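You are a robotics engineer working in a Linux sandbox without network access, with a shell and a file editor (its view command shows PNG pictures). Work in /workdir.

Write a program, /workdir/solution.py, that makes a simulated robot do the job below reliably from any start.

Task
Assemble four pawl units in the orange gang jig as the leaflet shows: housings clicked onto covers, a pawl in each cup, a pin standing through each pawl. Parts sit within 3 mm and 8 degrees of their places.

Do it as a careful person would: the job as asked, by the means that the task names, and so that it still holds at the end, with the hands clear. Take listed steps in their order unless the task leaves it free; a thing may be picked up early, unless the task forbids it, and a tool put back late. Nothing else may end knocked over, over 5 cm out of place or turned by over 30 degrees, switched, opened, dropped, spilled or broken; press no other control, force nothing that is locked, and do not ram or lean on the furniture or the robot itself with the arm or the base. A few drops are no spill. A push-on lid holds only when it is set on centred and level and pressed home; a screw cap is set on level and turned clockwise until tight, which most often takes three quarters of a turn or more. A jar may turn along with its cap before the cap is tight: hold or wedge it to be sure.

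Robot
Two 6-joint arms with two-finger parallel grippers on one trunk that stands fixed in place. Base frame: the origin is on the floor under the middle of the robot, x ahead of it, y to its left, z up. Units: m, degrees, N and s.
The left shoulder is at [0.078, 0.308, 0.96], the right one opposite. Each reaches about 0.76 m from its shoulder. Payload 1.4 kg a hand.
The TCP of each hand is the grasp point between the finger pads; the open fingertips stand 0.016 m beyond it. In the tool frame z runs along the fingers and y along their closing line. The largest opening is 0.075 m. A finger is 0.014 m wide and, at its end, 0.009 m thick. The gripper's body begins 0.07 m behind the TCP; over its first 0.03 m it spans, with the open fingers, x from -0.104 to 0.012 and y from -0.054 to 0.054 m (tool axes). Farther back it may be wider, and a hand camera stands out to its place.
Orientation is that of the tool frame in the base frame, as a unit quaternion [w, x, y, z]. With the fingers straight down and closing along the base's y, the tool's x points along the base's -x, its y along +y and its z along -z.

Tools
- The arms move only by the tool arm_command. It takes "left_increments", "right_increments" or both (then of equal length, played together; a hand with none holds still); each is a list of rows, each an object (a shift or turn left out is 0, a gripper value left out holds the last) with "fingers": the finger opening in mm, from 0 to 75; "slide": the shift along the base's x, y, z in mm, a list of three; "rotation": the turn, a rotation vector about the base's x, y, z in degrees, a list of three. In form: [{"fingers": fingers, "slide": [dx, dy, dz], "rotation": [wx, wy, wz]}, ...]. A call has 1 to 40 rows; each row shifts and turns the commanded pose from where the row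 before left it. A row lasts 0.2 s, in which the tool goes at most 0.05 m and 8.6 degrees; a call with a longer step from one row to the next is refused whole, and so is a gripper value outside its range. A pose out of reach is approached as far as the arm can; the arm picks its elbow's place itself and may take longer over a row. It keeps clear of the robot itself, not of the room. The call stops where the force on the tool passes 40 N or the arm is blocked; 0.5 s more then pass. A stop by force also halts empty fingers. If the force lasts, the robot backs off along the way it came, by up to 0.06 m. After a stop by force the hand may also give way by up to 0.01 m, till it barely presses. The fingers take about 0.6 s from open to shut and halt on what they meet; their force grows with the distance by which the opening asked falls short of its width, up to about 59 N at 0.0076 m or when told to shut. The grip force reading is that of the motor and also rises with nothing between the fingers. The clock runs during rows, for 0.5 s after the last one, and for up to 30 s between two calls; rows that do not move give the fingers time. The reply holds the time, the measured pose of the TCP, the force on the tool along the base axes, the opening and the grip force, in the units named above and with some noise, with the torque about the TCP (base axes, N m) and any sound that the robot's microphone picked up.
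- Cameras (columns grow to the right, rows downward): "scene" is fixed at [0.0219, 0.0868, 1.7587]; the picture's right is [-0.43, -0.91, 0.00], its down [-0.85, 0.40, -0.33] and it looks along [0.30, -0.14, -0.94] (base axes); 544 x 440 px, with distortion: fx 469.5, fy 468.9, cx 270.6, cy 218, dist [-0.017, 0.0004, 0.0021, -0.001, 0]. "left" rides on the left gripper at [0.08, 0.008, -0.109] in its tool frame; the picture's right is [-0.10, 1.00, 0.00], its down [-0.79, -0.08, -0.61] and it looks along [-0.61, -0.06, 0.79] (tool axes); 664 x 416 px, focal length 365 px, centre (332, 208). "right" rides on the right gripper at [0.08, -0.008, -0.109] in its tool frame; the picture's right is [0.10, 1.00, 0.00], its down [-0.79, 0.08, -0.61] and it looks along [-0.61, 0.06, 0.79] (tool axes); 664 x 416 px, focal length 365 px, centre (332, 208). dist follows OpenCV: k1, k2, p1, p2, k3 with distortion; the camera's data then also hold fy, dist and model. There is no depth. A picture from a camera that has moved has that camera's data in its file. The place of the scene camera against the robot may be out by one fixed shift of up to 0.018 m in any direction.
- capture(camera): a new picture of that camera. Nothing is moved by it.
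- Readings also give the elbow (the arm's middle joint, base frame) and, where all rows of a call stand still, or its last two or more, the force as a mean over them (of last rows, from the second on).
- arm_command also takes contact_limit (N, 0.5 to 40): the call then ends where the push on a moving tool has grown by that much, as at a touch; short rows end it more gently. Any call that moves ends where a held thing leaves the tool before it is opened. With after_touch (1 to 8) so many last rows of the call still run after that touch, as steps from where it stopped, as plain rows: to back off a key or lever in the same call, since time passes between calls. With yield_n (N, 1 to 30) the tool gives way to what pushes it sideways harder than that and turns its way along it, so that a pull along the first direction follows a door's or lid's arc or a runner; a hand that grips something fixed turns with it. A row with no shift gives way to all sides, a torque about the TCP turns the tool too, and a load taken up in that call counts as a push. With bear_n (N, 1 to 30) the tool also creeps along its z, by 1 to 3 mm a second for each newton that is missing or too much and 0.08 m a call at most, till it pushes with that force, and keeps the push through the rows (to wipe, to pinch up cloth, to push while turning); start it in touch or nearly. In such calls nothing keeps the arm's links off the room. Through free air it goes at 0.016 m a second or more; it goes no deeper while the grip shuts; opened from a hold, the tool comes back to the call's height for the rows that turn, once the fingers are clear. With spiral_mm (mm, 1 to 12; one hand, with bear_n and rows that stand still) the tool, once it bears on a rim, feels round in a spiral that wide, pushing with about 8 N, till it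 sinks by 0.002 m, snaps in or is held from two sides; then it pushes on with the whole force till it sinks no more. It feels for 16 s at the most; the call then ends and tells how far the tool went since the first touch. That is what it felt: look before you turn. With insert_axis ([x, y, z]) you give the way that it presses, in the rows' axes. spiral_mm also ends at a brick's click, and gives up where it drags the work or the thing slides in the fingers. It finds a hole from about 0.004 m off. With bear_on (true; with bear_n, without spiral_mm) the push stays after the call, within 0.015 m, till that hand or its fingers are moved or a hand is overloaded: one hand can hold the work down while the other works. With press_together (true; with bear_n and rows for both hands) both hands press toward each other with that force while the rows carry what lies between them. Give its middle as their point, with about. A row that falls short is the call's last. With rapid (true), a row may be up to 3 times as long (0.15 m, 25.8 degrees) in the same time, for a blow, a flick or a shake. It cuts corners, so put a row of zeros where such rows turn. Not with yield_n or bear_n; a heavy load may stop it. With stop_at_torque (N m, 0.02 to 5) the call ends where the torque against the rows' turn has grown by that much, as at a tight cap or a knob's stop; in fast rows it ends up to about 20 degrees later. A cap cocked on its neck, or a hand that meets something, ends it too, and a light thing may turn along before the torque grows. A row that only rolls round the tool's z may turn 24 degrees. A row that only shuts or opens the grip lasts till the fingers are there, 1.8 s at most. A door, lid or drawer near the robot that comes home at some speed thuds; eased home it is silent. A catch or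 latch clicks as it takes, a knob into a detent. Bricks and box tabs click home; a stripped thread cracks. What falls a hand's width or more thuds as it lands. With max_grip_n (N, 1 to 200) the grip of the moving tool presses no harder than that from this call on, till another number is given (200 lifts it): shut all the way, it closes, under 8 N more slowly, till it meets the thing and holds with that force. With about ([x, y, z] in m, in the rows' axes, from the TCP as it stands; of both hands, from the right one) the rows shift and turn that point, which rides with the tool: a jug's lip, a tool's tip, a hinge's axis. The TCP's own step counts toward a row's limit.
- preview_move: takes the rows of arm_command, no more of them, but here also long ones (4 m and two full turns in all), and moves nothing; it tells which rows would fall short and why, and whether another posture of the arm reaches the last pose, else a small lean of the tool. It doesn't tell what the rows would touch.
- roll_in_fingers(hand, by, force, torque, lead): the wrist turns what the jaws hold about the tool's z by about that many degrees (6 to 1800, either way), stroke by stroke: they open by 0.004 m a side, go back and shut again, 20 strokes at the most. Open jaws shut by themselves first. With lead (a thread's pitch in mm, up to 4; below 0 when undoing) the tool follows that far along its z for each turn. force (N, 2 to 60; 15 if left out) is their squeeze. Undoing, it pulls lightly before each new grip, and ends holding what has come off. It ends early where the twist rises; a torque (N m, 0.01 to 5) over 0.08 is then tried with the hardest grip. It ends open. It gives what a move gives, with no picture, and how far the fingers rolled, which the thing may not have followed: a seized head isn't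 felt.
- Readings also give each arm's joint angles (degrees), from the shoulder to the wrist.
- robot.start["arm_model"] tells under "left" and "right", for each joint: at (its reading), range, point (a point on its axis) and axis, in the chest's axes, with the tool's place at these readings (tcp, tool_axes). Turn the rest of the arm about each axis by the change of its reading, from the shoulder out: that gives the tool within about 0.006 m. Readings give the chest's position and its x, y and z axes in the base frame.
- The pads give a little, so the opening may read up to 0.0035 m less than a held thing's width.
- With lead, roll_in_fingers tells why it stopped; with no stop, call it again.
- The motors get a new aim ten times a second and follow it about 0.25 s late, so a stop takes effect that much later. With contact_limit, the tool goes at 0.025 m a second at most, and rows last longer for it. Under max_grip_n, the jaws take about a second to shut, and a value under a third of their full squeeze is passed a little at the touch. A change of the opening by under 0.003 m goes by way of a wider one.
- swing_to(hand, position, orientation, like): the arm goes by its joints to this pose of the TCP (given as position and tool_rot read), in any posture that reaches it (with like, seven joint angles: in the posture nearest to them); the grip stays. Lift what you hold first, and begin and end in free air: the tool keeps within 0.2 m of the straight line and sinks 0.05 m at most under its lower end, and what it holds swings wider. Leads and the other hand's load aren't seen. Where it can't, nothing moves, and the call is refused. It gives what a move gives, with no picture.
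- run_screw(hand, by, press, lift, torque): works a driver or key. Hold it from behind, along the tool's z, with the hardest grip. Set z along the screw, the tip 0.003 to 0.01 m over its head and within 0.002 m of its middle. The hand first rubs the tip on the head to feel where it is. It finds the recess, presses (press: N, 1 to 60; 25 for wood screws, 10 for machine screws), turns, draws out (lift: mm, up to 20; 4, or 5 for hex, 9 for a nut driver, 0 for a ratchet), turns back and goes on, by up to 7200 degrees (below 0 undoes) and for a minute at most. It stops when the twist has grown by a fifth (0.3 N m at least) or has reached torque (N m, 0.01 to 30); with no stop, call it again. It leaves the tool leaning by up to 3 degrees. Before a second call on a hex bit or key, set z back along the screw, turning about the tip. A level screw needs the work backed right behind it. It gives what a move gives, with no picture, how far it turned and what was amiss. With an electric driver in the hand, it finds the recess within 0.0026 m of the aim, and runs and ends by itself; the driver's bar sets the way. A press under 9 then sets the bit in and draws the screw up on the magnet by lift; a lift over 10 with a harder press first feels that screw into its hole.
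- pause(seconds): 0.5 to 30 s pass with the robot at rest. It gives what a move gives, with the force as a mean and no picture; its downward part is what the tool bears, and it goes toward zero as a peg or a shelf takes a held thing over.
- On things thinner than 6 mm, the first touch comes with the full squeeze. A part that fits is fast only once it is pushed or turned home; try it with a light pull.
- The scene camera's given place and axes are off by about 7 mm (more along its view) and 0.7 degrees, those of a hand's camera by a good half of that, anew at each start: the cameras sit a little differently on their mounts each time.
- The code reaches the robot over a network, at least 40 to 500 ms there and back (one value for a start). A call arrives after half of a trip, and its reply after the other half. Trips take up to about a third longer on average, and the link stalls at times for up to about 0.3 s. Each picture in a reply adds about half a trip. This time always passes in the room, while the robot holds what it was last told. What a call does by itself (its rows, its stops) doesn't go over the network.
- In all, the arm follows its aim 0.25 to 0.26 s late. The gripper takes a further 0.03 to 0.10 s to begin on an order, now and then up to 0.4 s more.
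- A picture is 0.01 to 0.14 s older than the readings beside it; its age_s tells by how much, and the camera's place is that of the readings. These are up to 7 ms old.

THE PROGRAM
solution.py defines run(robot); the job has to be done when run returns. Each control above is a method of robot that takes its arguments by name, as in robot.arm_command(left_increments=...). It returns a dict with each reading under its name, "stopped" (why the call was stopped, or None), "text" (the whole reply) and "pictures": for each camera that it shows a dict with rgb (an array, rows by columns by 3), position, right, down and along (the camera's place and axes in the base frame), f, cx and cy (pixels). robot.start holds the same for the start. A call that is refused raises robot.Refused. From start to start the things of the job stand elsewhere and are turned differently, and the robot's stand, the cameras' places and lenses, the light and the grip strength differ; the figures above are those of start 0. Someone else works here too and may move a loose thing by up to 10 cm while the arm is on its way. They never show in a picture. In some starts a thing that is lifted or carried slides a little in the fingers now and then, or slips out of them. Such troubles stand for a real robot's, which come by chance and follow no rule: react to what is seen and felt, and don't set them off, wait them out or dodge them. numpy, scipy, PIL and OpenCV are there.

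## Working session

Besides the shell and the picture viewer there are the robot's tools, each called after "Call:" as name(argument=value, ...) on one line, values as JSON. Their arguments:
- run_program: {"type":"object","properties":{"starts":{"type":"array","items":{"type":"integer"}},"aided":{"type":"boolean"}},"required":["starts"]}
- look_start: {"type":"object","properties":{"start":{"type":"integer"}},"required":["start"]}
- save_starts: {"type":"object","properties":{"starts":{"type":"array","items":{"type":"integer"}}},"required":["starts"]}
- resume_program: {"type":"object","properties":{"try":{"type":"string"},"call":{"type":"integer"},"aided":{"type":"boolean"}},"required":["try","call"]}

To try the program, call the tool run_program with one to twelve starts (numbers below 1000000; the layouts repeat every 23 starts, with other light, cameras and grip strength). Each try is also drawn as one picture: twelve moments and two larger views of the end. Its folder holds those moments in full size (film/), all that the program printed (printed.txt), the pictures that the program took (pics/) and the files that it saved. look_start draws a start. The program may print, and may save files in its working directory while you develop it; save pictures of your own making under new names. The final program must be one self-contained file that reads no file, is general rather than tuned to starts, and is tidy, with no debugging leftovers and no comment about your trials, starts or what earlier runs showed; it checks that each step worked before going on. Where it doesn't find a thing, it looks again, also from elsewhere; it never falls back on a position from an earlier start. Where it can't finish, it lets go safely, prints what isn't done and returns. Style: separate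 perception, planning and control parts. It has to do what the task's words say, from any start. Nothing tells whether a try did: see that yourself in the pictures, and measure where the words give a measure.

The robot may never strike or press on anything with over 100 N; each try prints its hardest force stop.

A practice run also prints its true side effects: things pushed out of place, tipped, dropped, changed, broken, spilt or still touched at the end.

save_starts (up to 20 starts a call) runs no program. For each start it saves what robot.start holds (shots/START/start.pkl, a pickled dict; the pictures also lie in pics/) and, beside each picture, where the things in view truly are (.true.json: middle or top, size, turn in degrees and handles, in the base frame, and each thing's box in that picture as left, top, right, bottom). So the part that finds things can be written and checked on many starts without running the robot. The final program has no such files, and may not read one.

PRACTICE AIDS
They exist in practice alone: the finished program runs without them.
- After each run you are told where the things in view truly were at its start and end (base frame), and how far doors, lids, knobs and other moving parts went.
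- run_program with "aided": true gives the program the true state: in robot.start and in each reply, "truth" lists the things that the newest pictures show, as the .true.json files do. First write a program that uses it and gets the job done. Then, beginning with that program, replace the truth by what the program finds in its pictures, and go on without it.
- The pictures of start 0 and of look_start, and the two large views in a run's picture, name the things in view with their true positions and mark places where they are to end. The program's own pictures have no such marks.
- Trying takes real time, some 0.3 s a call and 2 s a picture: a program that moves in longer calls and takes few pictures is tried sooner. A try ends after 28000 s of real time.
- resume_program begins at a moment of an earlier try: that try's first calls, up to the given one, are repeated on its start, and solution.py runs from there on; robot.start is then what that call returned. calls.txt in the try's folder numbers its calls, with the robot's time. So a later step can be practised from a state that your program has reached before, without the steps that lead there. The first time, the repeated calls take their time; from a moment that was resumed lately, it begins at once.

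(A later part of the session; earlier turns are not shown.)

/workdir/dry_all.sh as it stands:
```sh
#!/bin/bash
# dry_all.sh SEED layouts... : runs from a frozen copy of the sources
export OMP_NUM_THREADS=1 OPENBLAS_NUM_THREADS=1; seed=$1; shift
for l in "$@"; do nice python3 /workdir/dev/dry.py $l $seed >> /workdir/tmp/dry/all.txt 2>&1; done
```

```bash
cd /workdir; cat tmp/dry/all.txt; cat lg.sh; for r in 036_start94; do W=190 ./lg.sh $r 0 | grep -v "look\|move \|creep\|fingers\|adopt" | uniq | awk '/GRIP pin/{f=1} f' | head -150; done
```

```text
#!/bin/bash
# lg.sh RUN FROM TO : log lines by call number
awk -v a=$2 -v b=${3:-99999} '{n=substr($1,2)+0; if(n>=a&&n<=b) print}' runs/$1*/log.txt | sed -E 's/ +/ /g; s/\[ /[/g' | cut -c1-${W:-200}
[599 1075s] GRIP pin [489.1 -176.2 6.9] yaw 1.2 tilt 0.5 right True w 5 tip [0. 0. 19.5] roll 0 goal [358.9 -58. 40.7] yaw 46.1 tilt 0.3 lean 1 0
[616 1119s] GRIPPED w 3.5 [0.5 0. -0.7 -0. 0.4 0.2]
[618 1122s] PICKED pin w 3.5 inhand [-3. -0. -0.8 -0.3 12.7 0.2]
[656 1172s] DOWN [0.3 -0.4 0.1] yaw -0.4 tilt 3.5 inhand [0.5 -1.4 36.9] w 3.5
[679 1195s] DOWN [-0.3 -0.7 0.7] yaw -0.4 tilt 3.6 inhand [0.6 -1.4 36.8] w 3.5
[688 1219s] EXAMINED pin [0.1 -0.3 -0.6] yaw -0.1 tilt 0.6 [0.84 58.72] at [358. -58.]
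[688 1219s] EXAMINED pawl [0.2 0. -0.5] yaw -6.6 tilt 0.1 [0.94 295.23] at [358. -58.]
[688 1219s] TWIST 0
[688 1219s] GRIP pawl [358.1 -58.3 46. ] yaw -5.0 tilt 0.3 right True w 8 tip [0. 0. 6.8] roll 0 goal [358.1 -58.3 47. ] yaw 1.6 tilt 0.3 lean 0 0
[706 1261s] GRIPPED w 6.6 [-0.2 -0. -0.3 -0.2 -0.3 7.5]
[720 1300s] EXAMINED pin NONE
[720 1300s] EXAMINED pawl [0. 0. -0.6] yaw 1.6 tilt 0.7 [0.84 516.9 ] at [357. -60.]
[720 1300s] TROUBLE a pin does not sit well
[726 1327s] SEARCHED pin [358. -58. 41.] []
[726 1327s] GRIP pin [489.7 -220.3 6.8] yaw 1.2 tilt 0.2 right True w 5 tip [0. 0. 19.5] roll 0 goal [355.4 40.9 40.9] yaw 62.1 tilt 0.3 lean 0 0
[742 1364s] GRIPPED w 3.6 [0.1 0. -0.2 -0.2 0.4 -0. ]
[744 1367s] PICKED pin w 3.6 inhand [-2.6 -0. -0.5 -0.4 7.9 -0. ]
[777 1413s] DOWN [-0. -1.1 3.3] yaw -0.0 tilt 2.0 inhand [0.2 -1.1 37.6] w 3.6
[815 1456s] DOWN [0.7 -1.2 3.1] yaw 0.5 tilt 0.5 inhand [0.2 -1.4 37.6] w 3.6
[856 1502s] DOWN [0.5 -0.8 3. ] yaw 0.4 tilt 1.6 inhand [0.3 -1.3 37.6] w 3.6
[902 1553s] DOWN [0.2 -1.8 2.8] yaw -0.1 tilt 1.7 inhand [0.1 -1.4 37.7] w 3.6
[947 1603s] DOWN [-0.2 -1.6 2.8] yaw 0.2 tilt 1.4 inhand [0.1 -1.5 37.9] w 3.6
[983 1640s] DOWN [-0.1 -1.1 2.4] yaw 0.3 tilt 0.5 inhand [-0.1 -1.9 38.2] w 3.6
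[1011 1669s] DOWN [-0. -0. 2.4] yaw 0.4 tilt 0.9 inhand [-0.3 -1.9 38.3] w 3.6
[1051 1713s] DOWN [-0. -2.1 2.6] yaw -0.0 tilt 1.9 inhand [-0.4 -2. 38.5] w 3.6
[1100 1765s] DOWN [0.5 -1.1 2.3] yaw 0.7 tilt 0.3 inhand [-0.3 -2. 38.4] w 3.6
[1110 1776s] TROUBLE a pin did not go into its place
[1137 1812s] DOWN [-0.2 -0.1 0.7] yaw -0.0 tilt 0.6 inhand [-0.7 -2.3 38.5] w 3.6
[1140 1817s] TWIST 0
[1140 1817s] GRIP pawl [357. -58.2 46.4] yaw -15.4 tilt 4.5 right True w 8 tip [0. 0. 6.8] roll 0 goal [357. -58.2 47.4] yaw 1.5 tilt 4.5 lean 5 5
[1153 1841s] GRIPPED w 6.0 [-0.7 -0.1 -1.1 -0.2 -1.1 8.1]
[1162 1864s] EXAMINED pawl [0.2 -0.1 -0.6] yaw -3.1 tilt 0.2 [0.84 318.43] at [358. -58.]
[1162 1864s] GRIP pin [488.3 -176.7 7.6] yaw -0.2 tilt 0.8 right True w 5 tip [0. 0. 19.5] roll 0 goal [355.2 40.7 41. ] yaw -132.9 tilt 0.4 lean 1 0
[1177 1894s] GRIPPED w 3.5 [0.5 0. -0.5 -0.2 0.2 0.1]
[1179 1897s] PICKED pin w 3.5 inhand [0.6 -0. -0.6 -0.4 -0.2 -0.4]
[1243 1972s] DOWN [-0.4 2.2 3.3] yaw 2.3 tilt 40.8 inhand [20.5 -0.8 28. ] w 3.8
[1253 1983s] TROUBLE no clear way was found
[1296 2040s] DOWN [-0.2 -0.1 -0.4] yaw 0.1 tilt 1.5 inhand [21. -0.9 27.5] w 3.8
[1304 2058s] LOSE pin [310.94 -261.46 10.37]
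[1308 2068s] SEARCHED pin [311. -261. 10.] []
[1308 2068s] GRIP pin [490.6 -264.3 6.5] yaw 1.2 tilt 0.3 right True w 5 tip [0. 0. 19.5] roll 0 goal [355.3 40.8 41. ] yaw 92.2 tilt 0.4 lean 0 0
[1325 2100s] GRIPPED w 3.6 [-0.4 0. -0.5 -0.3 0.2 0.1]
[1327 2104s] PICKED pin w 3.6 inhand [0.4 0.1 -0. -0.1 -0.3 0.1]
[1355 2141s] DOWN [-0.1 0.3 0.3] yaw 0.2 tilt 2.3 inhand [1. -0.7 37.3] w 3.6
[1389 2180s] DOWN [0.4 0.4 0.1] yaw 0.1 tilt 4.4 inhand [0.4 -0.7 37. ] w 3.6
[1397 2201s] EXAMINED pin [0.4 0. -0.1] yaw 0.6 tilt 1.6 [0.83 61.65] at [355. 40.]
[1397 2201s] EXAMINED pawl [0.4 0.1 -0.5] yaw 1.2 tilt 0.5 [0.96 277.15] at [356. 40.]
[1397 2201s] GRIP pin [491.3 -308.3 6.4] yaw 1.2 tilt 0.6 right True w 5 tip [0. 0. 19.5] roll 0 goal [358.3 -58.9 40.7] yaw 166.7 tilt 0.4 lean 1 0
[1410 2233s] GRIPPED w 3.7 [0.6 0. -0.6 0.3 -0. 0. ]
[1412 2236s] PICKED pin w 3.7 inhand [0.6 0.2 -0.6 1.6 0.2 0. ]
[1449 2284s] DOWN [-1.1 -0.1 -0.4] yaw 0.2 tilt 2.7 inhand [0.4 0.6 37.6] w 3.7
[1486 2322s] DOWN [-0.8 0.3 0.3] yaw 0.4 tilt 3.9 inhand [0.6 0.6 37.6] w 3.7
[1495 2342s] EXAMINED pin [0.3 0.3 -0.1] yaw -1.0 tilt 0.8 [0.78 55.58] at [255. -60.]
[1495 2342s] EXAMINED pawl [0. 0.4 -0.5] yaw -4.9 tilt 0.6 [0.94 312.48] at [255. -60.]
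[1499 2357s] SEARCHED pin [491. -308. 19.] []
[1503 2370s] SEARCHED pin [490. -264. 19.] []
[1507 2383s] SEARCHED pin [490. -220. 19.] []
[1511 2395s] SEARCHED pin [489. -176. 19.] []
[1511 2395s] TROUBLE no pin can be picked up
[1517 2407s] SEARCHED pin [491. -308. 19.] []
[1522 2417s] SEARCHED pin [490. -264. 19.] []
[1526 2425s] SEARCHED pin [489. -220. 19.] []
[1530 2434s] SEARCHED pin [489. -176. 19.] []
[1530 2434s] TROUBLE no pin can be picked up
[1537 2450s] SEARCHED pin [491. -308. 19.] []
[1541 2462s] SEARCHED pin [490. -264. 19.] []
[1545 2475s] SEARCHED pin [489. -220. 19.] []
[1549 2488s] SEARCHED pin [488. -176. 19.] []
[1549 2488s] TROUBLE no pin can be picked up
[1556 2506s] SEARCHED pin [491. -308. 18.] []
[1564 2532s] SEARCHED pin [490. -264. 19.] []
[1571 2557s] SEARCHED pin [489. -220. 19.] []
[1578 2581s] SEARCHED pin [488. -176. 19.] []
[1578 2581s] TROUBLE no pin can be picked up
[1585 2598s] SEARCHED pin [491. -308. 18.] []
[1589 2613s] SEARCHED pin [490. -264. 19.] []
[1593 2629s] SEARCHED pin [489. -220. 19.] []
[1598 2645s] SEARCHED pin [488. -176. 19.] []
[1598 2645s] TROUBLE no pin can be picked up
[1604 2657s] SEARCHED pin [491. -308. 18.] []
[1608 2667s] SEARCHED pin [490. -264. 19.] []
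[1612 2678s] SEARCHED pin [489. -220. 19.] []
[1618 2692s] SEARCHED pin [488. -176. 19.] []
[1618 2692s] TROUBLE no pin can be picked up
[1625 2706s] SEARCHED pin [491. -308. 18.] []
[1629 2714s] SEARCHED pin [490. -264. 18.] []
[1634 2727s] SEARCHED pin [489. -220. 19.] []
[1638 2737s] SEARCHED pin [488. -176. 19.] []
[1638 2737s] TROUBLE no pin can be picked up
[1644 2751s] SEARCHED pin [491. -308. 18.] []
[1649 2764s] SEARCHED pin [490. -264. 18.] []
[1653 2777s] SEARCHED pin [489. -220. 19.] []
[1657 2790s] SEARCHED pin [488. -176. 19.] []
[1657 2790s] TROUBLE no pin can be picked up
[1663 2801s] SEARCHED pin [491. -308. 18.] []
[1668 2811s] SEARCHED pin [490. -264. 18.] []
[1673 2822s] SEARCHED pin [489. -220. 19.] []
[1678 2832s] SEARCHED pin [488. -176. 19.] []
[1678 2832s] TROUBLE no pin can be picked up
[1685 2848s] SEARCHED pin [491. -308. 18.] []
[1689 2861s] SEARCHED pin [490. -264. 18.] []
[1693 2874s] SEARCHED pin [489. -220. 19.] []
[1697 2887s] SEARCHED pin [488. -176. 19.] []
[1697 2887s] TROUBLE no pin can be picked up
[1705 2908s] SEARCHED pin [491. -308. 18.] []
[1713 2933s] SEARCHED pin [490. -264. 18.] []
[1720 2958s] SEARCHED pin [489. -220. 19.] []
[1727 2982s] SEARCHED pin [488. -176. 19.] []
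[1727 2982s] TROUBLE no pin can be picked up
[1734 2998s] SEARCHED pin [491. -308. 18.] []
[1738 3013s] SEARCHED pin [490. -264. 18.] []
[1742 3028s] SEARCHED pin [489. -220. 19.] []
[1747 3044s] SEARCHED pin [488. -176. 19.] []
[1747 3044s] TROUBLE no pin can be picked up
[1754 3057s] SEARCHED pin [491. -308. 18.] []
[1759 3068s] SEARCHED pin [490. -264. 18.] []
[1763 3078s] SEARCHED pin [489. -220. 18.] []
[1769 3091s] SEARCHED pin [488. -176. 19.] []
[1769 3091s] TROUBLE no pin can be picked up
[1776 3105s] SEARCHED pin [491. -308. 18.] []
[1781 3114s] SEARCHED pin [490. -264. 18.] []
[1786 3127s] SEARCHED pin [489. -220. 18.] []
[1790 3136s] SEARCHED pin [488. -176. 19.] []
[1790 3136s] TROUBLE no pin can be picked up
[1796 3149s] SEARCHED pin [491. -308. 18.] []
[1800 3161s] SEARCHED pin [490. -264. 18.] []
[1804 3173s] SEARCHED pin [489. -220. 18.] []
[1808 3186s] SEARCHED pin [488. -176. 19.] []
[1808 3186s] TROUBLE no pin can be picked up
[1814 3197s] SEARCHED pin [491. -308. 18.] []
[1819 3207s] SEARCHED pin [490. -264. 18.] []
[1824 3217s] SEARCHED pin [489. -220. 18.] []
[1829 3227s] SEARCHED pin [488. -176. 19.] []
[1829 3227s] TROUBLE no pin can be picked up
[1836 3242s] SEARCHED pin [491. -308. 18.] []
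[1840 3255s] SEARCHED pin [490. -264. 18.] []
[1844 3268s] SEARCHED pin [489. -220. 18.] []
[1848 3281s] SEARCHED pin [488. -176. 19.] []
[1848 3281s] TROUBLE no pin can be picked up
[1857 3309s] EXAMINED pin [0.4 0.1 -0.2] yaw -0.5 tilt 0.7 [0.85 54.66] at [355. 40.]
[1857 3309s] EXAMINED pawl [0.4 0. -0.6] yaw 1.3 tilt 0.7 [0.9 288.57] at [355. 40.]
[1863 3329s] EXAMINED pin [0.2 0.3 -0.2] yaw 0.1 tilt 1.3 [0.88 73.62] at [255. -60.]
[1863 3329s] EXAMINED pawl [-0. 0.4 -0.5] yaw -5.3 tilt 0.7 [0.84 271.09] at [255. -60.]
[1863 3329s] TWIST 2
[1863 3329s] GRIP pawl [254.6 -59.3 46.9] yaw -4.8 tilt 0.6 right True w 8 tip [0. 0. 6.8] roll 0 goal [254.6 -59.3 47.9] yaw 0.5 tilt 0.6 lean 1 1
[1876 3360s] GRIPPED w 6.5 [0.3 0. -0.1 -0. 0.2 1.8]
[1886 3384s] EXAMINED pin [0.3 0.3 0. ] yaw -0.2 tilt 1.1 [0.78 51.91] at [255. -60.]
[1886 3384s] EXAMINED pawl [0.2 0.6 -0.5] yaw -2.6 tilt 0.2 [0.94 311.62] at [254. -60.]
[1892 3406s] SEARCHED pin [491. -308. 18.] []
[1900 3431s] SEARCHED pin [490. -264. 18.] []cat: tmp/dry/all.txt: No such file or directory
```

```bash
cd /workdir && ls -la dry_all.sh tmp/dry; ps aux | grep "dry" | head; W=190 ./lg.sh 036_start94 680 730; cat cr.py tmp/raw.py; ls runs/036_start94 | head -50; ls runs/036_start94/ov
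```

```text
-rwxr-xr-x 1 agent agent  245 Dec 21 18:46 dry_all.sh

tmp/dry:
total 17680
drwxr-xr-x 5 agent agent     4096 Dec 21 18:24 .
drwxr-xr-x 3 agent agent     4096 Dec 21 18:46 ..
drwxr-xr-x 2 agent agent     4096 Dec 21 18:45 1_0
drwxr-xr-x 2 agent agent     4096 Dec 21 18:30 2_0
-rw-r--r-- 1 agent agent        0 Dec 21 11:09 log.txt
drwxr-xr-x 2 agent agent     4096 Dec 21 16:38 ov
-rw-r--r-- 1 agent agent 18083573 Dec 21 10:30 state.pkl
agent     4421  0.0  0.0   4320  2672 ?        S    20:15   0:00 grep dry
[680 1199s] fingers 12.9 12.7 jitter [0.3 0.4 -0. ]
[681 1201s] move r [358.7 -57.4 109.7] by 32.0 err [-0.67 0.15 -0.51] rot [-0.13 0.08 -0.02] F [0.2, -0.1, -0.4] w 12.7
[682 1201s] look right 1.0s shift [0.15 0.23] han0.72/731 jig0.82/821 hou0.91/983 hou0.90/1048 hou0.94/390 hou0.93/120 paw0.85/93 paw0.84/50
[683 1208s] move r [363.7 -37.6 97.6] by 23.5 err [-1.04 0.22 1.22] rot [0.21 0.27 -0.01] F [0.0, 0.9, -0.7] w 12.7
[684 1210s] fingers 75 74.8 jitter [0.1 0.1 0.5]
[685 1210s] look right 1.1s shift [0.72 0.23] han0.86/693 jig0.72/661 str0.97/27 hou0.82/846 hou0.89/1223 hou0.89/1014 hou0.90/651 paw0.83/124 paw0.84/56 paw0.85/34 paw0.93/88
[686 1218s] move r [369. -64.9 115. ] by 31.4 err [-0.57 0.69 -0.63] rot [0.28 0.08 0.27] F [0.3, -0.2, -0.5] w 74.8
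[687 1219s] move r [369. -64.9 100.6] by 13.8 err [0.14 0.77 0.44] rot [0.08 0.13 -0.08] F [-0.8, -1.1, 0.3] w 74.8
[688 1219s] look right 0.9s shift [0.96 0.18] han0.74/693 jig0.84/645 rac0.95/321 hou0.82/935 hou0.82/1218 hou0.91/206 paw0.84/115 paw0.85/36
[688 1219s] adopt pin 3 2 ('[357.9 -58.3 40. ] yaw 1.4 tilt 0.1', array([0.84, 58.72]))
[688 1219s] EXAMINED pin [0.1 -0.3 -0.6] yaw -0.1 tilt 0.6 [0.84 58.72] at [358. -58.]
[688 1219s] adopt pawl 3 3 ('[358.1 -58.3 46. ] yaw -5.0 tilt 0.3', array([0.94, 295.23]))
[688 1219s] EXAMINED pawl [0.2 0. -0.5] yaw -6.6 tilt 0.1 [0.94 295.23] at [358. -58.]
[688 1219s] TWIST 0
[688 1219s] GRIP pawl [358.1 -58.3 46. ] yaw -5.0 tilt 0.3 right True w 8 tip [0. 0. 6.8] roll 0 goal [358.1 -58.3 47. ] yaw 1.6 tilt 0.3 lean 0 0
[689 1237s] move r [358.2 -58.3 102. ] by 12.2 err [-1.78 -0.37 0.82] rot [-0.16 -0.13 -0.23] F [0.2, -0.5, -0.1] w 74.8
[690 1240s] fingers 15.6 15.8 jitter [0.1 0. 0. ]
[691 1240s] look right 1.2s shift [0.2 0.2] han0.76/742 jig0.78/908 str0.99/63 hou0.91/825 hou0.92/1135 hou0.92/822 hou0.94/54 paw0.85/46 paw0.86/34 pin0.79/17 paw0.88/86
[692 1244s] move r [358.3 -58.4 82. ] by 20.9 err [-0.57 -0.5 0.71] rot [0.04 -0.1 -0.24] F [0.2, 0.5, 0.8] w 15.8
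[693 1244s] look right 1.0s shift [0.44 0.15] han0.73/724 jig0.80/938 hou0.93/733 hou0.92/1077 hou0.92/790 hou0.97/48 paw0.91/28 paw0.61/30 pin0.85/18 paw0.87/86
[694 1248s] move r [358.4 -58.5 72.9] by 9.8 err [-0.24 -0.82 0.16] rot [-0.25 -0.21 -0.23] F [0.3, 0.2, -0.4] w 15.8
[695 1248s] look right 1.1s shift [0.15 0.08] han0.72/708 jig0.82/977 hou0.91/714 hou0.89/1063 hou0.89/720 hou0.79/51 paw0.92/22 paw0.51/21 pin0.80/21 paw0.91/64
[703 1258s] creep True n 8 from [-0.2 -1.2 3.2] to [-0.1 -0.7 0.6]
[704 1258s] look right 1.0s shift [0.34 0.05] han0.73/702 jig0.79/987 hou0.89/700 hou0.89/1025 hou0.91/712 hou0.57/48 paw0.85/21 paw0.25/18 pin0.77/22 paw0.92/59
[705 1261s] fingers 0 6.6 jitter [-0.5 -0.6 -0.7]
[706 1261s] look right 3.3s shift [0.17 0.28] paw0.73/36 jig0.82/937 hou0.89/775 hou0.53/1040 hou0.91/784 hou0.54/24 paw0.82/54 paw0.14/18
[706 1261s] GRIPPED w 6.6 [-0.2 -0. -0.3 -0.2 -0.3 7.5]
[707 1267s] move r [357.3 -60. 70.1] by 0.0 err [-0.08 0.51 -0.06] rot [0.11 0.08 -0.07] F [-1.1, -1.1, 0.0] w 6.5
[708 1268s] fingers 13.6 13.3 jitter [0. 0.2 0.2]
[709 1271s] move r [356.9 -58.9 102.4] by 32.0 err [0.32 0.17 -0.92] rot [-0.08 0.05 -0.12] F [-0.2, -1.0, -0.2] w 13.3
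[710 1271s] look right 1.0s shift [0.22 0.13] han0.80/732 jig0.79/907 str1.00/69 hou0.92/837 hou0.92/1130 hou0.93/825 hou0.96/54 paw0.86/46 paw0.85/36 paw0.80/101
[711 1276s] move r [363.8 -37.9 98. ] by 22.3 err [-0.78 -1. 0.34] rot [0.08 0.06 0.27] F [-1.1, -0.8, 0.2] w 13.3
[712 1278s] fingers 75 74.8 jitter [0.6 0.4 0.6]
[713 1278s] look right 1.1s shift [0.78 0.26] han0.86/696 jig0.73/658 str0.97/30 hou0.82/855 hou0.90/1239 hou0.88/1050 hou0.89/633 paw0.84/56 paw0.74/36 paw0.92/85 paw0.81/123
[714 1286s] move r [369. -65.2 115. ] by 30.6 err [-0.55 1.89 0.66] rot [0.42 0.12 0.19] F [1.2, 0.5, -1.2] w 74.8
[715 1288s] move r [369.1 -65.2 101. ] by 14.8 err [-0.03 0.2 -0.51] rot [0.16 -0.05 -0.17] F [0.1, 0.1, 1.0] w 74.8
[716 1288s] look right 0.7s shift [0.7 0.19] han0.74/696 jig0.85/645 rac0.95/324 hou0.82/938 hou0.81/1203 hou0.90/209 paw0.89/36 paw0.89/114
[716 1288s] adopt pin 3 2 None
[717 1293s] move r [353.8 -58.7 102.6] by 16.2 err [0.29 -0.61 0.49] rot [0.11 0.01 -0.09] F [1.5, 0.7, 0.3] w 74.8
[718 1293s] look right 1.0s shift [0.49 0.21] han0.83/696 jig0.71/575 rac0.96/552 str0.88/312 hou0.84/929 hou0.82/991 hou0.85/154 hou0.89/151 paw0.75/64 paw0.72/70
[719 1300s] move r [358.3 -29.6 93.6] by 31.4 err [-0.05 0.43 0.01] rot [0.02 -0.14 -0.44] F [-0.9, -2.2, 0.0] w 74.8
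[720 1300s] look right 1.1s shift [0.64 0.19] han0.88/696 jig0.73/711 hou0.81/825 hou0.83/1183 hou0.88/1109 hou0.85/231 paw0.76/60 paw0.94/77 paw0.94/118
[720 1300s] adopt pin 5 24 None
[720 1300s] EXAMINED pin NONE
[720 1300s] adopt pawl 5 3 ('[357.5 -60.2 45.8] yaw 4.5 tilt 0.3', array([0.84, 516.9 ]))
[720 1300s] EXAMINED pawl [0. 0. -0.6] yaw 1.6 tilt 0.7 [0.84 516.9 ] at [357. -60.]
[720 1300s] TROUBLE a pin does not sit well
[721 1314s] fingers 75 74.8 jitter [0.6 0.6 -0.4]
[722 1317s] move r [359.2 -29. 133.3] by 40.0 err [0.09 0.62 0.29] rot [0.1 0.04 -0. ] F [4.4, 4.4, 0.3] w 74.8
[723 1322s] move r [371.8 -59.5 104.6] by 44.3 err [-0.4 0.81 0.22] rot [0.19 0.06 0.02] F [3.4, 2.2, 0.4] w 74.8
[724 1322s] look right 1.0s shift [1.15 0.16] han0.81/696 jig0.78/537 rac0.83/402 str0.93/315 hou0.82/985 hou0.82/1188 hou0.93/161 hou0.94/180 paw0.92/92 paw0.80/117
[725 1327s] move r [352.6 -65.3 105.5] by 20.0 err [0.03 -0.12 0.04] rot [-0.12 0.06 -0.05] F [2.1, 0.0, 0.5] w 74.8
[726 1327s] look right 1.1s shift [0.55 0.27] han0.87/696 jig0.60/778 rac0.89/192 str0.88/249 hou0.87/432 hou0.75/1105 hou0.89/456 hou0.88/880 paw0.69/58 paw0.46/85
[726 1327s] adopt pin 2 1 None
[726 1327s] SEARCHED pin [358. -58. 41.] []
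[726 1327s] GRIP pin [489.7 -220.3 6.8] yaw 1.2 tilt 0.2 right True w 5 tip [0. 0. 19.5] roll 0 goal [355.4 40.9 40.9] yaw 62.1 tilt 0.3 lean 0 0
[727 1344s] move r [450.4 -227.3 90. ] by 189.2 err [-0.2 -0.64 -0.53] rot [-0.03 0.05 0.07] F [2.3, 1.4, -0.3] w 74.8
[728 1346s] move r [489.7 -220.1 75.6] by 42.6 err [-1.17 0.15 -0.26] rot [-0.03 0.03 0.05] F [-2.7, 0.0, 0.0] w 74.8
[729 1350s] fingers 12.9 15.3 jitter [-0.5 -0. -0.2]
[730 1350s] look right 0.4s shift [1.33 0.12] han0.63/739 jig0.81/264 rac0.70/788 pin0.79/42 pin0.45/55
import sys,glob,cv2; sys.path.insert(0,'dev'); from mont import mont
# cr.py RUN cols scale x0 x1 y0 y1 n...   (crop of overlays, in picture pixels)
r=sorted(glob.glob(f'runs/{sys.argv[1]}*'))[0]; x0,x1,y0,y1=[2*int(a) for a in sys.argv[4:8]]; ns=sys.argv[8:]
mont([cv2.imread(f'{r}/ov/{int(n):04d}.jpg')[y0:y1,x0:x1] for n in ns],int(sys.argv[2]),'tmp/m.png',float(sys.argv[3]),ns)
import sys,glob,cv2,os,numpy as np; sys.path.insert(0,'/workdir/dev'); from mont import mont
def picmap(r):
    fs=sorted([f for f in glob.glob(f'{r}/pics/*.png') if 'scene' not in f and not os.path.basename(f).startswith('000')],key=lambda f:int(os.path.basename(f).split('_')[0]))
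    ns=[int(l.split()[0]) for l in open(f'{r}/calls.txt') if 'capture' in l]
    return dict(zip(ns[::-1],fs[::-1]))
# raw.py RUN cols scale gamma x0 x1 y0 y1 n...
if __name__=='__main__':
  r=sorted(glob.glob(f'/workdir/runs/{sys.argv[1]}*'))[0]; g=float(sys.argv[4]); x0,x1,y0,y1=map(int,sys.argv[5:9]); ns=sys.argv[9:]
  ims=[]; pm=picmap(r)
  for n in ns:
    im=cv2.imread(pm[int(n)])[y0:y1,x0:x1]
    im=(255*(im/255)**g).astype(np.uint8); s=float(sys.argv[3]); ims.append(cv2.resize(im,None,fx=s,fy=s,interpolation=cv2.INTER_CUBIC))
  mont(ims,int(sys.argv[2]),'/workdir/tmp/m.png',1,ns)
calls.txt
ck1140.pkl
ck1162.pkl
ck1299.pkl
ck1397.pkl
ck1495.pkl
ck1513.pkl
ck1532.pkl
ck1551.pkl
ck1580.pkl
ck1600.pkl
ck1620.pkl
ck1640.pkl
ck1659.pkl
ck1680.pkl
ck1699.pkl
ck1729.pkl
ck1749.pkl
ck1771.pkl
ck1792.pkl
ck1810.pkl
ck1831.pkl
ck1886.pkl
ck1917.pkl
ck1937.pkl
ck1959.pkl
ck1981.pkl
ck1999.pkl
ck2020.pkl
ck2039.pkl
ck2070.pkl
ck2090.pkl
ck2112.pkl
ck2134.pkl
ck2152.pkl
ck2173.pkl
ck2192.pkl
ck2223.pkl
ck2243.pkl
ck2265.pkl
ck2287.pkl
ck2305.pkl
ck2326.pkl
ck2345.pkl
ck2377.pkl
ck2397.pkl
ck322.pkl
ck395.pkl
ck472.pkl
ck50.pkl
0001.jpg
0002.jpg
0005.jpg
0007.jpg
0009.jpg
0011.jpg
0013.jpg
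0015.jpg
0018.jpg
0020.jpg
0022.jpg
0024.jpg
0026.jpg
0028.jpg
0031.jpg
0033.jpg
0035.jpg
0037.jpg
0039.jpg
0041.jpg
0043.jpg
0045.jpg
0048.jpg
0050.jpg
0054.jpg
0056.jpg
0058.jpg
0060.jpg
0062.jpg
0065.jpg
0067.jpg
0070.jpg
0072.jpg
0075.jpg
0079.jpg
0081.jpg
0083.jpg
0085.jpg
0087.jpg
0089.jpg
0092.jpg
0094.jpg
0096.jpg
0099.jpg
0101.jpg
0103.jpg
0105.jpg
0110.jpg
0112.jpg
0114.jpg
0117.jpg
0119.jpg
0121.jpg
0124.jpg
0128.jpg
0130.jpg
0132.jpg
0134.jpg
0136.jpg
0138.jpg
0140.jpg
0142.jpg
0144.jpg
0147.jpg
0150.jpg
0152.jpg
0154.jpg
0156.jpg
0158.jpg
0160.jpg
0163.jpg
0165.jpg
0167.jpg
0170.jpg
0174.jpg
0176.jpg
0178.jpg
0180.jpg
0182.jpg
0186.jpg
0188.jpg
0190.jpg
0193.jpg
0196.jpg
0198.jpg
0200.jpg
0202.jpg
0204.jpg
0207.jpg
0209.jpg
0211.jpg
0214.jpg
0218.jpg
0220.jpg
0222.jpg
0224.jpg
0226.jpg
0228.jpg
0230.jpg
0232.jpg
0238.jpg
0241.jpg
0243.jpg
0245.jpg
0251.jpg
0253.jpg
0255.jpg
0258.jpg
0260.jpg
0262.jpg
0268.jpg
0271.jpg
0273.jpg
0275.jpg
0279.jpg
0281.jpg
0283.jpg
0286.jpg
0288.jpg
0290.jpg
0292.jpg
0298.jpg
0301.jpg
0303.jpg
0305.jpg
0307.jpg
0309.jpg
0312.jpg
0314.jpg
0316.jpg
0322.jpg
0326.jpg
0328.jpg
0330.jpg
0333.jpg
0335.jpg
0337.jpg
0347.jpg
0352.jpg
0354.jpg
0356.jpg
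0359.jpg
0361.jpg
0369.jpg
0387.jpg
0390.jpg
0393.jpg
0395.jpg
0399.jpg
0401.jpg
0403.jpg
0410.jpg
0412.jpg
0414.jpg
0417.jpg
0419.jpg
0423.jpg
0440.jpg
0442.jpg
0444.jpg
0448.jpg
0464.jpg
0467.jpg
0470.jpg
0472.jpg
0476.jpg
0478.jpg
0480.jpg
0490.jpg
0492.jpg
0494.jpg
0498.jpg
0500.jpg
0507.jpg
0531.jpg
0534.jpg
0537.jpg
0539.jpg
0543.jpg
0545.jpg
0547.jpg
0553.jpg
0555.jpg
0557.jpg
0560.jpg
0562.jpg
0567.jpg
0591.jpg
0594.jpg
0597.jpg
0599.jpg
0604.jpg
0606.jpg
0608.jpg
0614.jpg
0616.jpg
0618.jpg
0621.jpg
0623.jpg
0625.jpg
0630.jpg
0640.jpg
0656.jpg
0679.jpg
0682.jpg
0685.jpg
0688.jpg
0691.jpg
0693.jpg
0695.jpg
0704.jpg
0706.jpg
0710.jpg
0713.jpg
0716.jpg
0718.jpg
0720.jpg
0724.jpg
0726.jpg
0730.jpg
0732.jpg
0734.jpg
0740.jpg
0742.jpg
0744.jpg
0747.jpg
0749.jpg
0751.jpg
0759.jpg
0761.jpg
0777.jpg
0788.jpg
0790.jpg
0797.jpg
0815.jpg
0823.jpg
0825.jpg
0838.jpg
0856.jpg
0865.jpg
0867.jpg
0883.jpg
0902.jpg
0915.jpg
0917.jpg
0925.jpg
0927.jpg
0947.jpg
0958.jpg
0960.jpg
0969.jpg
0983.jpg
0995.jpg
0997.jpg
0999.jpg
1011.jpg
1017.jpg
1019.jpg
1035.jpg
1051.jpg
1065.jpg
1067.jpg
1072.jpg
1100.jpg
1110.jpg
1113.jpg
1116.jpg
1118.jpg
1137.jpg
1140.jpg
1144.jpg
1146.jpg
1148.jpg
1151.jpg
1153.jpg
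1157.jpg
1160.jpg
1162.jpg
1166.jpg
1168.jpg
1170.jpg
1175.jpg
1177.jpg
1179.jpg
1182.jpg
1184.jpg
1186.jpg
1196.jpg
1198.jpg
1205.jpg
1216.jpg
1219.jpg
1243.jpg
1253.jpg
1256.jpg
1259.jpg
1261.jpg
1296.jpg
1299.jpg
1302.jpg
1304.jpg
1306.jpg
1308.jpg
1313.jpg
1315.jpg
1317.jpg
1323.jpg
1325.jpg
1327.jpg
1330.jpg
1332.jpg
1336.jpg
1355.jpg
1364.jpg
1369.jpg
1371.jpg
1389.jpg
1392.jpg
1395.jpg
1397.jpg
1401.jpg
1403.jpg
1405.jpg
1408.jpg
1410.jpg
1412.jpg
1415.jpg
1417.jpg
1422.jpg
1425.jpg
1449.jpg
1456.jpg
1486.jpg
1489.jpg
1492.jpg
1495.jpg
1497.jpg
1499.jpg
1501.jpg
1503.jpg
1505.jpg
1507.jpg
1509.jpg
1511.jpg
1515.jpg
1517.jpg
1520.jpg
1522.jpg
1524.jpg
1526.jpg
1528.jpg
1530.jpg
1535.jpg
1537.jpg
1539.jpg
1541.jpg
1543.jpg
1545.jpg
1547.jpg
1549.jpg
1553.jpg
1556.jpg
1561.jpg
1564.jpg
1568.jpg
1571.jpg
1575.jpg
1578.jpg
1583.jpg
1585.jpg
1587.jpg
1589.jpg
1591.jpg
1593.jpg
1595.jpg
1598.jpg
1602.jpg
1604.jpg
1606.jpg
1608.jpg
1610.jpg
1612.jpg
1615.jpg
1618.jpg
1623.jpg
1625.jpg
1627.jpg
1629.jpg
1631.jpg
1634.jpg
1636.jpg
1638.jpg
1642.jpg
1644.jpg
1647.jpg
1649.jpg
1651.jpg
1653.jpg
1655.jpg
1657.jpg
1661.jpg
1663.jpg
1666.jpg
1668.jpg
1671.jpg
1673.jpg
1676.jpg
1678.jpg
1683.jpg
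1685.jpg
1687.jpg
1689.jpg
1691.jpg
1693.jpg
1695.jpg
1697.jpg
1702.jpg
1705.jpg
1710.jpg
1713.jpg
1717.jpg
1720.jpg
1724.jpg
1727.jpg
1732.jpg
1734.jpg
1736.jpg
1738.jpg
1740.jpg
1742.jpg
1744.jpg
1747.jpg
1752.jpg
1754.jpg
1757.jpg
1759.jpg
1761.jpg
1763.jpg
1766.jpg
1769.jpg
1774.jpg
1776.jpg
1779.jpg
1781.jpg
1783.jpg
1786.jpg
1788.jpg
1790.jpg
1794.jpg
1796.jpg
1798.jpg
1800.jpg
1802.jpg
1804.jpg
1806.jpg
1808.jpg
1812.jpg
1814.jpg
1817.jpg
1819.jpg
1822.jpg
1824.jpg
1827.jpg
1829.jpg
1834.jpg
1836.jpg
1838.jpg
1840.jpg
1842.jpg
1844.jpg
1846.jpg
1848.jpg
1852.jpg
1854.jpg
1857.jpg
1859.jpg
1861.jpg
1863.jpg
1866.jpg
1868.jpg
1870.jpg
1874.jpg
1876.jpg
1880.jpg
1883.jpg
1886.jpg
1889.jpg
1892.jpg
1897.jpg
1900.jpg
1905.jpg
1908.jpg
1912.jpg
1915.jpg
1920.jpg
1922.jpg
1924.jpg
1926.jpg
1928.jpg
1930.jpg
1932.jpg
1935.jpg
1940.jpg
1942.jpg
1945.jpg
1947.jpg
1949.jpg
1951.jpg
1954.jpg
1957.jpg
1962.jpg
1964.jpg
1967.jpg
1969.jpg
1972.jpg
1975.jpg
1977.jpg
1979.jpg
1983.jpg
1985.jpg
1987.jpg
1989.jpg
1991.jpg
1993.jpg
1995.jpg
1997.jpg
2001.jpg
2003.jpg
2006.jpg
2008.jpg
2011.jpg
2013.jpg
2016.jpg
2018.jpg
2023.jpg
2025.jpg
2027.jpg
2029.jpg
2031.jpg
2033.jpg
2035.jpg
2037.jpg
2042.jpg
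2045.jpg
2050.jpg
2053.jpg
2058.jpg
2061.jpg
2065.jpg
2068.jpg
2073.jpg
2075.jpg
2077.jpg
2079.jpg
2081.jpg
2083.jpg
2085.jpg
2088.jpg
2093.jpg
2095.jpg
2098.jpg
2100.jpg
2102.jpg
2104.jpg
2107.jpg
2110.jpg
2115.jpg
2117.jpg
2120.jpg
2122.jpg
2125.jpg
2128.jpg
2130.jpg
2132.jpg
2136.jpg
2138.jpg
2140.jpg
2142.jpg
2144.jpg
2146.jpg
2148.jpg
2150.jpg
2154.jpg
2156.jpg
2159.jpg
2161.jpg
2164.jpg
2166.jpg
2169.jpg
2171.jpg
2176.jpg
2178.jpg
2180.jpg
2182.jpg
2184.jpg
2186.jpg
2188.jpg
2190.jpg
2195.jpg
2198.jpg
2203.jpg
2206.jpg
2211.jpg
2214.jpg
2218.jpg
2221.jpg
2226.jpg
2228.jpg
2230.jpg
2232.jpg
2234.jpg
2236.jpg
2238.jpg
2241.jpg
2246.jpg
2248.jpg
2251.jpg
2253.jpg
2255.jpg
2257.jpg
2260.jpg
2263.jpg
2268.jpg
2270.jpg
2273.jpg
2275.jpg
2278.jpg
2281.jpg
2283.jpg
2285.jpg
2289.jpg
2291.jpg
2293.jpg
2295.jpg
2297.jpg
2299.jpg
2301.jpg
2303.jpg
2307.jpg
2309.jpg
2312.jpg
2314.jpg
2317.jpg
2319.jpg
2322.jpg
2324.jpg
2329.jpg
2331.jpg
2333.jpg
2335.jpg
2337.jpg
2339.jpg
2341.jpg
2343.jpg
2348.jpg
2351.jpg
2356.jpg
2359.jpg
2364.jpg
2367.jpg
2372.jpg
2375.jpg
2380.jpg
2382.jpg
2384.jpg
2386.jpg
2388.jpg
2390.jpg
2392.jpg
2395.jpg
2400.jpg
2402.jpg
2405.jpg
2407.jpg
2409.jpg
2411.jpg
2414.jpg
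2417.jpg
```

```bash
cd /workdir && for r in 036_start96 036_start110; do echo == $r; W=190 ./lg.sh $r 0 | grep -v "look\|move \|creep\|fingers\|adopt" | uniq | awk '/GRIP pin/{f=1} f' | awk '/no pin can/{c++} c<1' | head -150; done
```

```text
== 036_start96
[614 1038s] GRIP pin [545.3 -49.4 7. ] yaw -1.8 tilt 0.2 right True w 5 tip [0. 0.6 19.5] roll 0 goal [421. 75.6 40.6] yaw -106.8 tilt 0.3 lean 8 8
[632 1069s] GRIPPED w 3.5 [-0. -0. 2.1 0. -0. -0.1]
[634 1072s] PICKED pin w 3.5 inhand [-3.4 -0. 2.8 -0.2 21.9 -0.2]
[658 1107s] DOWN [3.1 0.2 -1.6] yaw -0.1 tilt 1.1 inhand [-12.5 -0.1 31.4] w 3.5
[681 1129s] DOWN [0.6 -0.2 5.9] yaw -1.2 tilt 1.1 inhand [-12.5 -0.1 31.4] w 3.5
[702 1147s] DOWN [-0.6 -0.2 6.2] yaw -1.7 tilt 1.5 inhand [-12.5 -0.1 31.4] w 3.5
[740 1182s] DOWN [-1.4 -0.3 8.7] yaw -1.7 tilt 3.5 inhand [-12.5 -0.1 31.4] w 3.5
[795 1235s] DOWN [1.2 0.3 -1.5] yaw -0.2 tilt 1.2 inhand [-12.5 -0.1 31.4] w 3.5
[816 1254s] DOWN [-0.2 0.2 3.7] yaw -0.3 tilt 0.7 inhand [-12.5 -0.1 31.4] w 3.5
[829 1288s] EXAMINED pin NONE
[829 1288s] EXAMINED pawl [-0.7 1. -0.5] yaw 2.7 tilt 1.1 [0.66 376.09] at [421. 74.]
[829 1288s] TROUBLE a pin does not sit well
[834 1316s] SEARCHED pin [420. 74. 41.] []
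[834 1316s] GRIP pin [544.1 -92.7 6.9] yaw -1.7 tilt 0.1 right True w 5 tip [0. 0. 19.5] roll 0 goal [317.2 79.6 41.4] yaw -31.6 tilt 0.4 lean 0 0
[848 1347s] GRIPPED w 3.3 [-0.1 -0. -1.5 -0. -0.2 -0.5]
[850 1350s] PICKED pin w 3.3 inhand [-0.1 -0. -1.5 0. -0.2 -0.5]
[875 1384s] DOWN [0.1 0.2 0.2] yaw 0.0 tilt 3.5 inhand [1.5 0.7 38. ] w 3.6
[894 1402s] DOWN [0.3 -0.3 0.1] yaw 0.0 tilt 3.2 inhand [1.5 0.7 38. ] w 3.6
[902 1420s] EXAMINED pin [0.2 -0.1 0.4] yaw -0.3 tilt 1.5 [0.81 59.53] at [318. 80.]
[902 1420s] EXAMINED pawl [0.4 -0.3 -0.4] yaw -0.6 tilt 0.4 [0.86 285.22] at [318. 79.]
[902 1420s] GRIP pin [542.7 -136.6 6.8] yaw -1.7 tilt 0.8 right True w 5 tip [0.3 -0.5 19.5] roll 0 goal [420.4 74.4 40.8] yaw 29.8 tilt 0.4 lean 7 8
[935 1466s] GRIPPED w 3.6 [0.1 0.1 -1.2 0.2 -0.4 -0.2]
[937 1470s] PICKED pin w 3.6 inhand [0. 0.1 -1.3 0.2 -0.3 -0.2]
[964 1500s] DOWN [-0.8 0.1 -0.7] yaw 0.0 tilt 4.3 inhand [-2.5 1.1 38. ] w 3.6
[982 1517s] DOWN [-0.1 -0.4 -0.9] yaw -0.1 tilt 5.2 inhand [-2.4 1.1 38.1] w 3.6
[990 1537s] EXAMINED pin [0.4 0.4 -0.2] yaw -0.2 tilt 1.5 [0.77 61.92] at [420. 74.]
[990 1537s] EXAMINED pawl [0.2 0.4 -0.7] yaw -0.5 tilt 0.7 [0.62 242.96] at [420. 75.]
[990 1537s] GRIP pin [541.7 -180.3 6.9] yaw -1.7 tilt 0.4 right True w 5 tip [1.3 1.3 19.9] roll 0 goal [320.3 179.2 41.6] yaw 58.5 tilt 0.4 lean 24 24
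[1006 1564s] GRIPPED w 3.8 [-0.7 0. 0.1 0.1 -0.4 0.1]
[1008 1568s] PICKED pin w 3.8 inhand [1. 0.1 0.8 1.4 -4.5 -0.7]
[1075 1633s] DOWN [-2.4 -0.5 -1.7] yaw -0.6 tilt 1.4 inhand [11.4 0.9 33.1] w 3.8
[1115 1666s] DOWN [0.1 -0.2 0.1] yaw -1.2 tilt 1.8 inhand [11.4 0.9 33.1] w 3.8
[1124 1691s] EXAMINED pin [0.5 -0.8 -0.4] yaw 0.7 tilt 3.9 [0.77 72.83] at [319. 178.]
[1124 1691s] EXAMINED pawl [0.5 -0.5 -0.6] yaw 1.6 tilt 0.5 [0.92 248.03] at [320. 178.]
[1130 1710s] SEARCHED pin [542. -180. 19.] []
[1135 1724s] SEARCHED pin [543. -136. 19.] []
[1140 1739s] SEARCHED pin [544. -92. 19.] []
[1144 1750s] SEARCHED pin [545. -48. 19.] []
== 036_start110
[616 1077s] GRIP pin [532.8 -24.4 7. ] yaw 1.2 tilt 0.6 right True w 5 tip [1.1 0.6 19.7] roll 0 goal [298.6 92. 41.7] yaw 90.9 tilt 0.3 lean 16 16
[644 1117s] GRIPPED w 3.2 [-1.6 0. -1.7 0.2 -0.2 0. ]
[646 1120s] PICKED pin w 3.2 inhand [0.4 0.1 -1.3 0.4 -6.1 -0.1]
[670 1149s] DOWN [-0.1 2.6 5.4] yaw -0.1 tilt 0.6 inhand [10.8 0.1 35.6] w 3.2
[697 1177s] DOWN [0.5 1.5 5.5] yaw -0.1 tilt 1.8 inhand [10.8 0.1 35.4] w 3.2
[729 1210s] DOWN [-0.1 1.1 6.2] yaw -0.3 tilt 2.1 inhand [12.2 0.4 33.5] w 3.2
[761 1242s] DOWN [0.4 0.4 -0.2] yaw -0.3 tilt 2.2 inhand [12.3 0.1 33.9] w 3.2
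[770 1250s] DOWN [0.1 2.4 9.9] yaw -0.5 tilt 2.1 inhand [12.2 0.1 33.8] w 3.2
[822 1299s] DOWN [0.4 0.8 -0.2] yaw -0.1 tilt 2.7 inhand [11.3 0. 34.2] w 3.2
[841 1318s] DOWN [-0.3 1.1 10.1] yaw -1.4 tilt 2.9 inhand [11.5 -0. 34.2] w 3.2
[891 1365s] DOWN [3.3 3.4 12. ] yaw -2.0 tilt 9.7 inhand [6.9 0.3 35.2] w 3.2
[916 1391s] DOWN [0.9 -0.3 -0.5] yaw -0.1 tilt 1.0 inhand [6.9 0.1 35.1] w 3.2
[959 1426s] DOWN [1.3 2. 2.7] yaw -0.2 tilt 1.6 inhand [6.9 0.1 35.1] w 3.2
[967 1443s] EXAMINED pin [0.1 -0.1 -0.3] yaw -0.4 tilt 0.9 [0.91 58.81] at [402. 94.]
[967 1443s] EXAMINED pawl [-0.3 -0.1 -0.5] yaw -10.3 tilt 0.5 [0.75 228.34] at [402. 94.]
[967 1443s] TWIST 0
[967 1443s] GRIP pawl [401.8 93.6 45.8] yaw -8.4 tilt 0.2 left True w 8 tip [0. 0. 6.8] roll 0 goal [401.8 93.6 46.8] yaw 1.9 tilt 0.2 lean 0 0
[983 1478s] GRIPPED w 6.2 [0.3 0. 0.1 -0. -0.4 0.7]
[992 1496s] EXAMINED pin [-0.4 0.3 -0.6] yaw 0.1 tilt 1.7 [0.91 50.58] at [402. 94.]
[992 1496s] EXAMINED pawl [-0.4 0.1 -0.5] yaw -12.2 tilt 0.3 [0.92 257.39] at [402. 94.]
[992 1496s] TWIST 0
[992 1496s] GRIP pawl [401.6 94.4 45.9] yaw -10.5 tilt 0.2 left True w 8 tip [0. 0. 6.8] roll 0 goal [401.6 94.4 46.9] yaw 1.7 tilt 0.2 lean 0 0
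[1006 1526s] GRIPPED w 6.6 [0. -0. -0.6 0.1 0.1 -2.7]
[1015 1550s] EXAMINED pin [0.1 0.3 -0. ] yaw 0.4 tilt 1.0 [0.91 45.28] at [402. 94.]
[1015 1550s] EXAMINED pawl [0. -0. -0.6] yaw 0.2 tilt 0.6 [0.92 257.7 ] at [402. 95.]
[1015 1550s] GRIP pin [534.2 -67.6 6.7] yaw 1.3 tilt 0.2 right True w 5 tip [0. 0. 19.5] roll 0 goal [298.9 92.2 41.6] yaw -29.1 tilt 0.5 lean 0 0
[1031 1577s] GRIPPED w 3.5 [-0.4 -0. -0.1 -0. -0.2 0.3]
[1033 1580s] PICKED pin w 3.5 inhand [-4.8 0. 0. 0. 15.3 0.3]
[1048 1595s] DOWN [0.3 -0.2 0.2] yaw 0.0 tilt 0.5 inhand [0.6 -1.1 37.4] w 3.5
[1051 1599s] GRIP pin [534.9 -67.1 7.3] yaw -0.1 tilt 4.0 right True w 5 tip [0. 0. 19.5] roll 0 goal [299.1 92.4 41.6] yaw -179.0 tilt 0.5 lean 4 0
[1063 1619s] GRIPPED w 3.8 [0.6 -0. -2. -0.3 0.2 0.1]
[1065 1622s] PICKED pin w 3.8 inhand [0.9 -0.1 -2. -0.7 -0.6 -0.1]
[1084 1641s] DOWN [-0.5 -0.2 -0. ] yaw -0.3 tilt 1.1 inhand [-0.4 -0.4 38.8] w 3.8
[1099 1654s] DOWN [0.1 -0.1 -0.1] yaw -0.4 tilt 1.8 inhand [-0.3 -0.3 38.8] w 3.8
[1107 1674s] EXAMINED pin [-0.1 0. 0.1] yaw -1.3 tilt 1.0 [0.77 60.65] at [299. 93.]
[1107 1674s] EXAMINED pawl [0. 0.1 -0.4] yaw -0.2 tilt 0.6 [0.89 282.54] at [299. 93.]
[1107 1674s] GRIP pin [535.7 -111.2 6.7] yaw 1.4 tilt 0.6 right True w 5 tip [-0.5 1.8 19.9] roll 0 goal [296.6 192.9 41.6] yaw -43.8 tilt 0.4 lean 24 24
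[1113 1694s] LOSE pin [535.67 -111.16 19.2 ]
[1113 1694s] TROUBLE a pin is not where it was
[1120 1710s] SEARCHED pin [536. -111. 19.] ['[535.6 -111.1 6.7] yaw 1.4 tilt 0.4']
[1120 1710s] GRIP pin [535.6 -111.1 6.7] yaw 1.4 tilt 0.4 right True w 5 tip [1.8 0. 19.9] roll 0 goal [296.6 192.9 41.6] yaw 61.3 tilt 0.4 lean 24 24
[1135 1729s] GRIPPED w 3.7 [-1.1 0. -0.4 -0. -0.9 0.1]
[1137 1731s] PICKED pin w 3.0 inhand [-3. -0. -0.5 -0. 4.7 0.1]
[1172 1768s] DOWN [-0.5 -0.6 -1.3] yaw 0.4 tilt 2.7 inhand [9.1 -0. 36.4] w 3.0
[1181 1776s] DOWN [0.7 -0.4 0.2] yaw 0.4 tilt 2.8 inhand [9.1 -0. 36.4] w 3.0
[1189 1797s] EXAMINED pin [0.4 0.6 -0.2] yaw 0.6 tilt 1.6 [0.87 58.7 ] at [297. 192.]
[1189 1797s] EXAMINED pawl [0.4 0.4 -0.6] yaw -0.9 tilt 1.0 [0.82 271.69] at [297. 192.]
[1189 1797s] GRIP pin [536.8 -155.1 6.4] yaw 1.4 tilt 0.5 right True w 5 tip [1.7 -1.7 20.2] roll 0 goal [401.3 195.4 40.9] yaw 105.9 tilt 0.4 lean 31 32
[1204 1821s] GRIPPED w 3.1 [0.2 -0. -0.5 -0.2 0.2 -0.2]
[1206 1824s] PICKED pin w 3.1 inhand [0.3 -0.1 -0.5 -0.2 -0.2 0. ]
[1241 1861s] DOWN [2.1 -1.7 5.9] yaw -0.1 tilt 0.6 inhand [13.9 0.2 30.9] w 3.5
[1272 1889s] DOWN [0.8 -0.4 5. ] yaw -0.4 tilt 2.0 inhand [13.8 0.2 30.9] w 3.5
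[1323 1936s] DOWN [-0.6 -0.1 -0.2] yaw -0.7 tilt 2.0 inhand [13.9 0. 30.8] w 3.5
[1333 1945s] DOWN [0.7 -0.3 7.7] yaw -0.7 tilt 2.0 inhand [13.9 -0.1 30.8] w 3.5
[1412 2016s] DOWN [-0.7 0.6 4. ] yaw -0.9 tilt 1.8 inhand [15.5 -0.5 29.2] w 3.5
[1472 2068s] DOWN [-0.2 -1. -0.5] yaw -0.6 tilt 3.6 inhand [15.1 -0.5 29.4] w 3.5
[1486 2080s] DOWN [1.6 -0.6 6. ] yaw -1.2 tilt 3.1 inhand [15.1 -0.5 29.4] w 3.5
[1560 2147s] DOWN [2.9 -2.4 6. ] yaw -3.3 tilt 3.0 inhand [15.1 -0.5 29.4] w 3.5
[1670 2243s] DOWN [-1. -0. -0.5] yaw -1.3 tilt 26.0 inhand [20.8 -0.7 17.9] w 3.5
[1710 2278s] DOWN [1.3 -1.7 2.3] yaw -1.2 tilt 26.2 inhand [20.8 -0.7 17.5] w 3.5
[1723 2311s] EXAMINED pin NONE
[1723 2311s] EXAMINED pawl [0.6 -2.1 -0.6] yaw -1.1 tilt 0.3 [0.92 455.35] at [400. 193.]
[1723 2311s] TROUBLE a pin does not sit well
[1729 2334s] SEARCHED pin [400. 194. 41.] []
[1735 2349s] SEARCHED pin [537. -155. 19.] []
[1740 2358s] SEARCHED pin [536. -111. 19.] []
[1745 2367s] SEARCHED pin [535. -67. 19.] []
[1751 2376s] SEARCHED pin [534. -23. 19.] []
```

```bash
cd /workdir && python3 tmp/raw.py 036_start94 4 3 0.7 270 390 60 200 682 691 695 704 706 710 713 716
```

```text
(no output)
```

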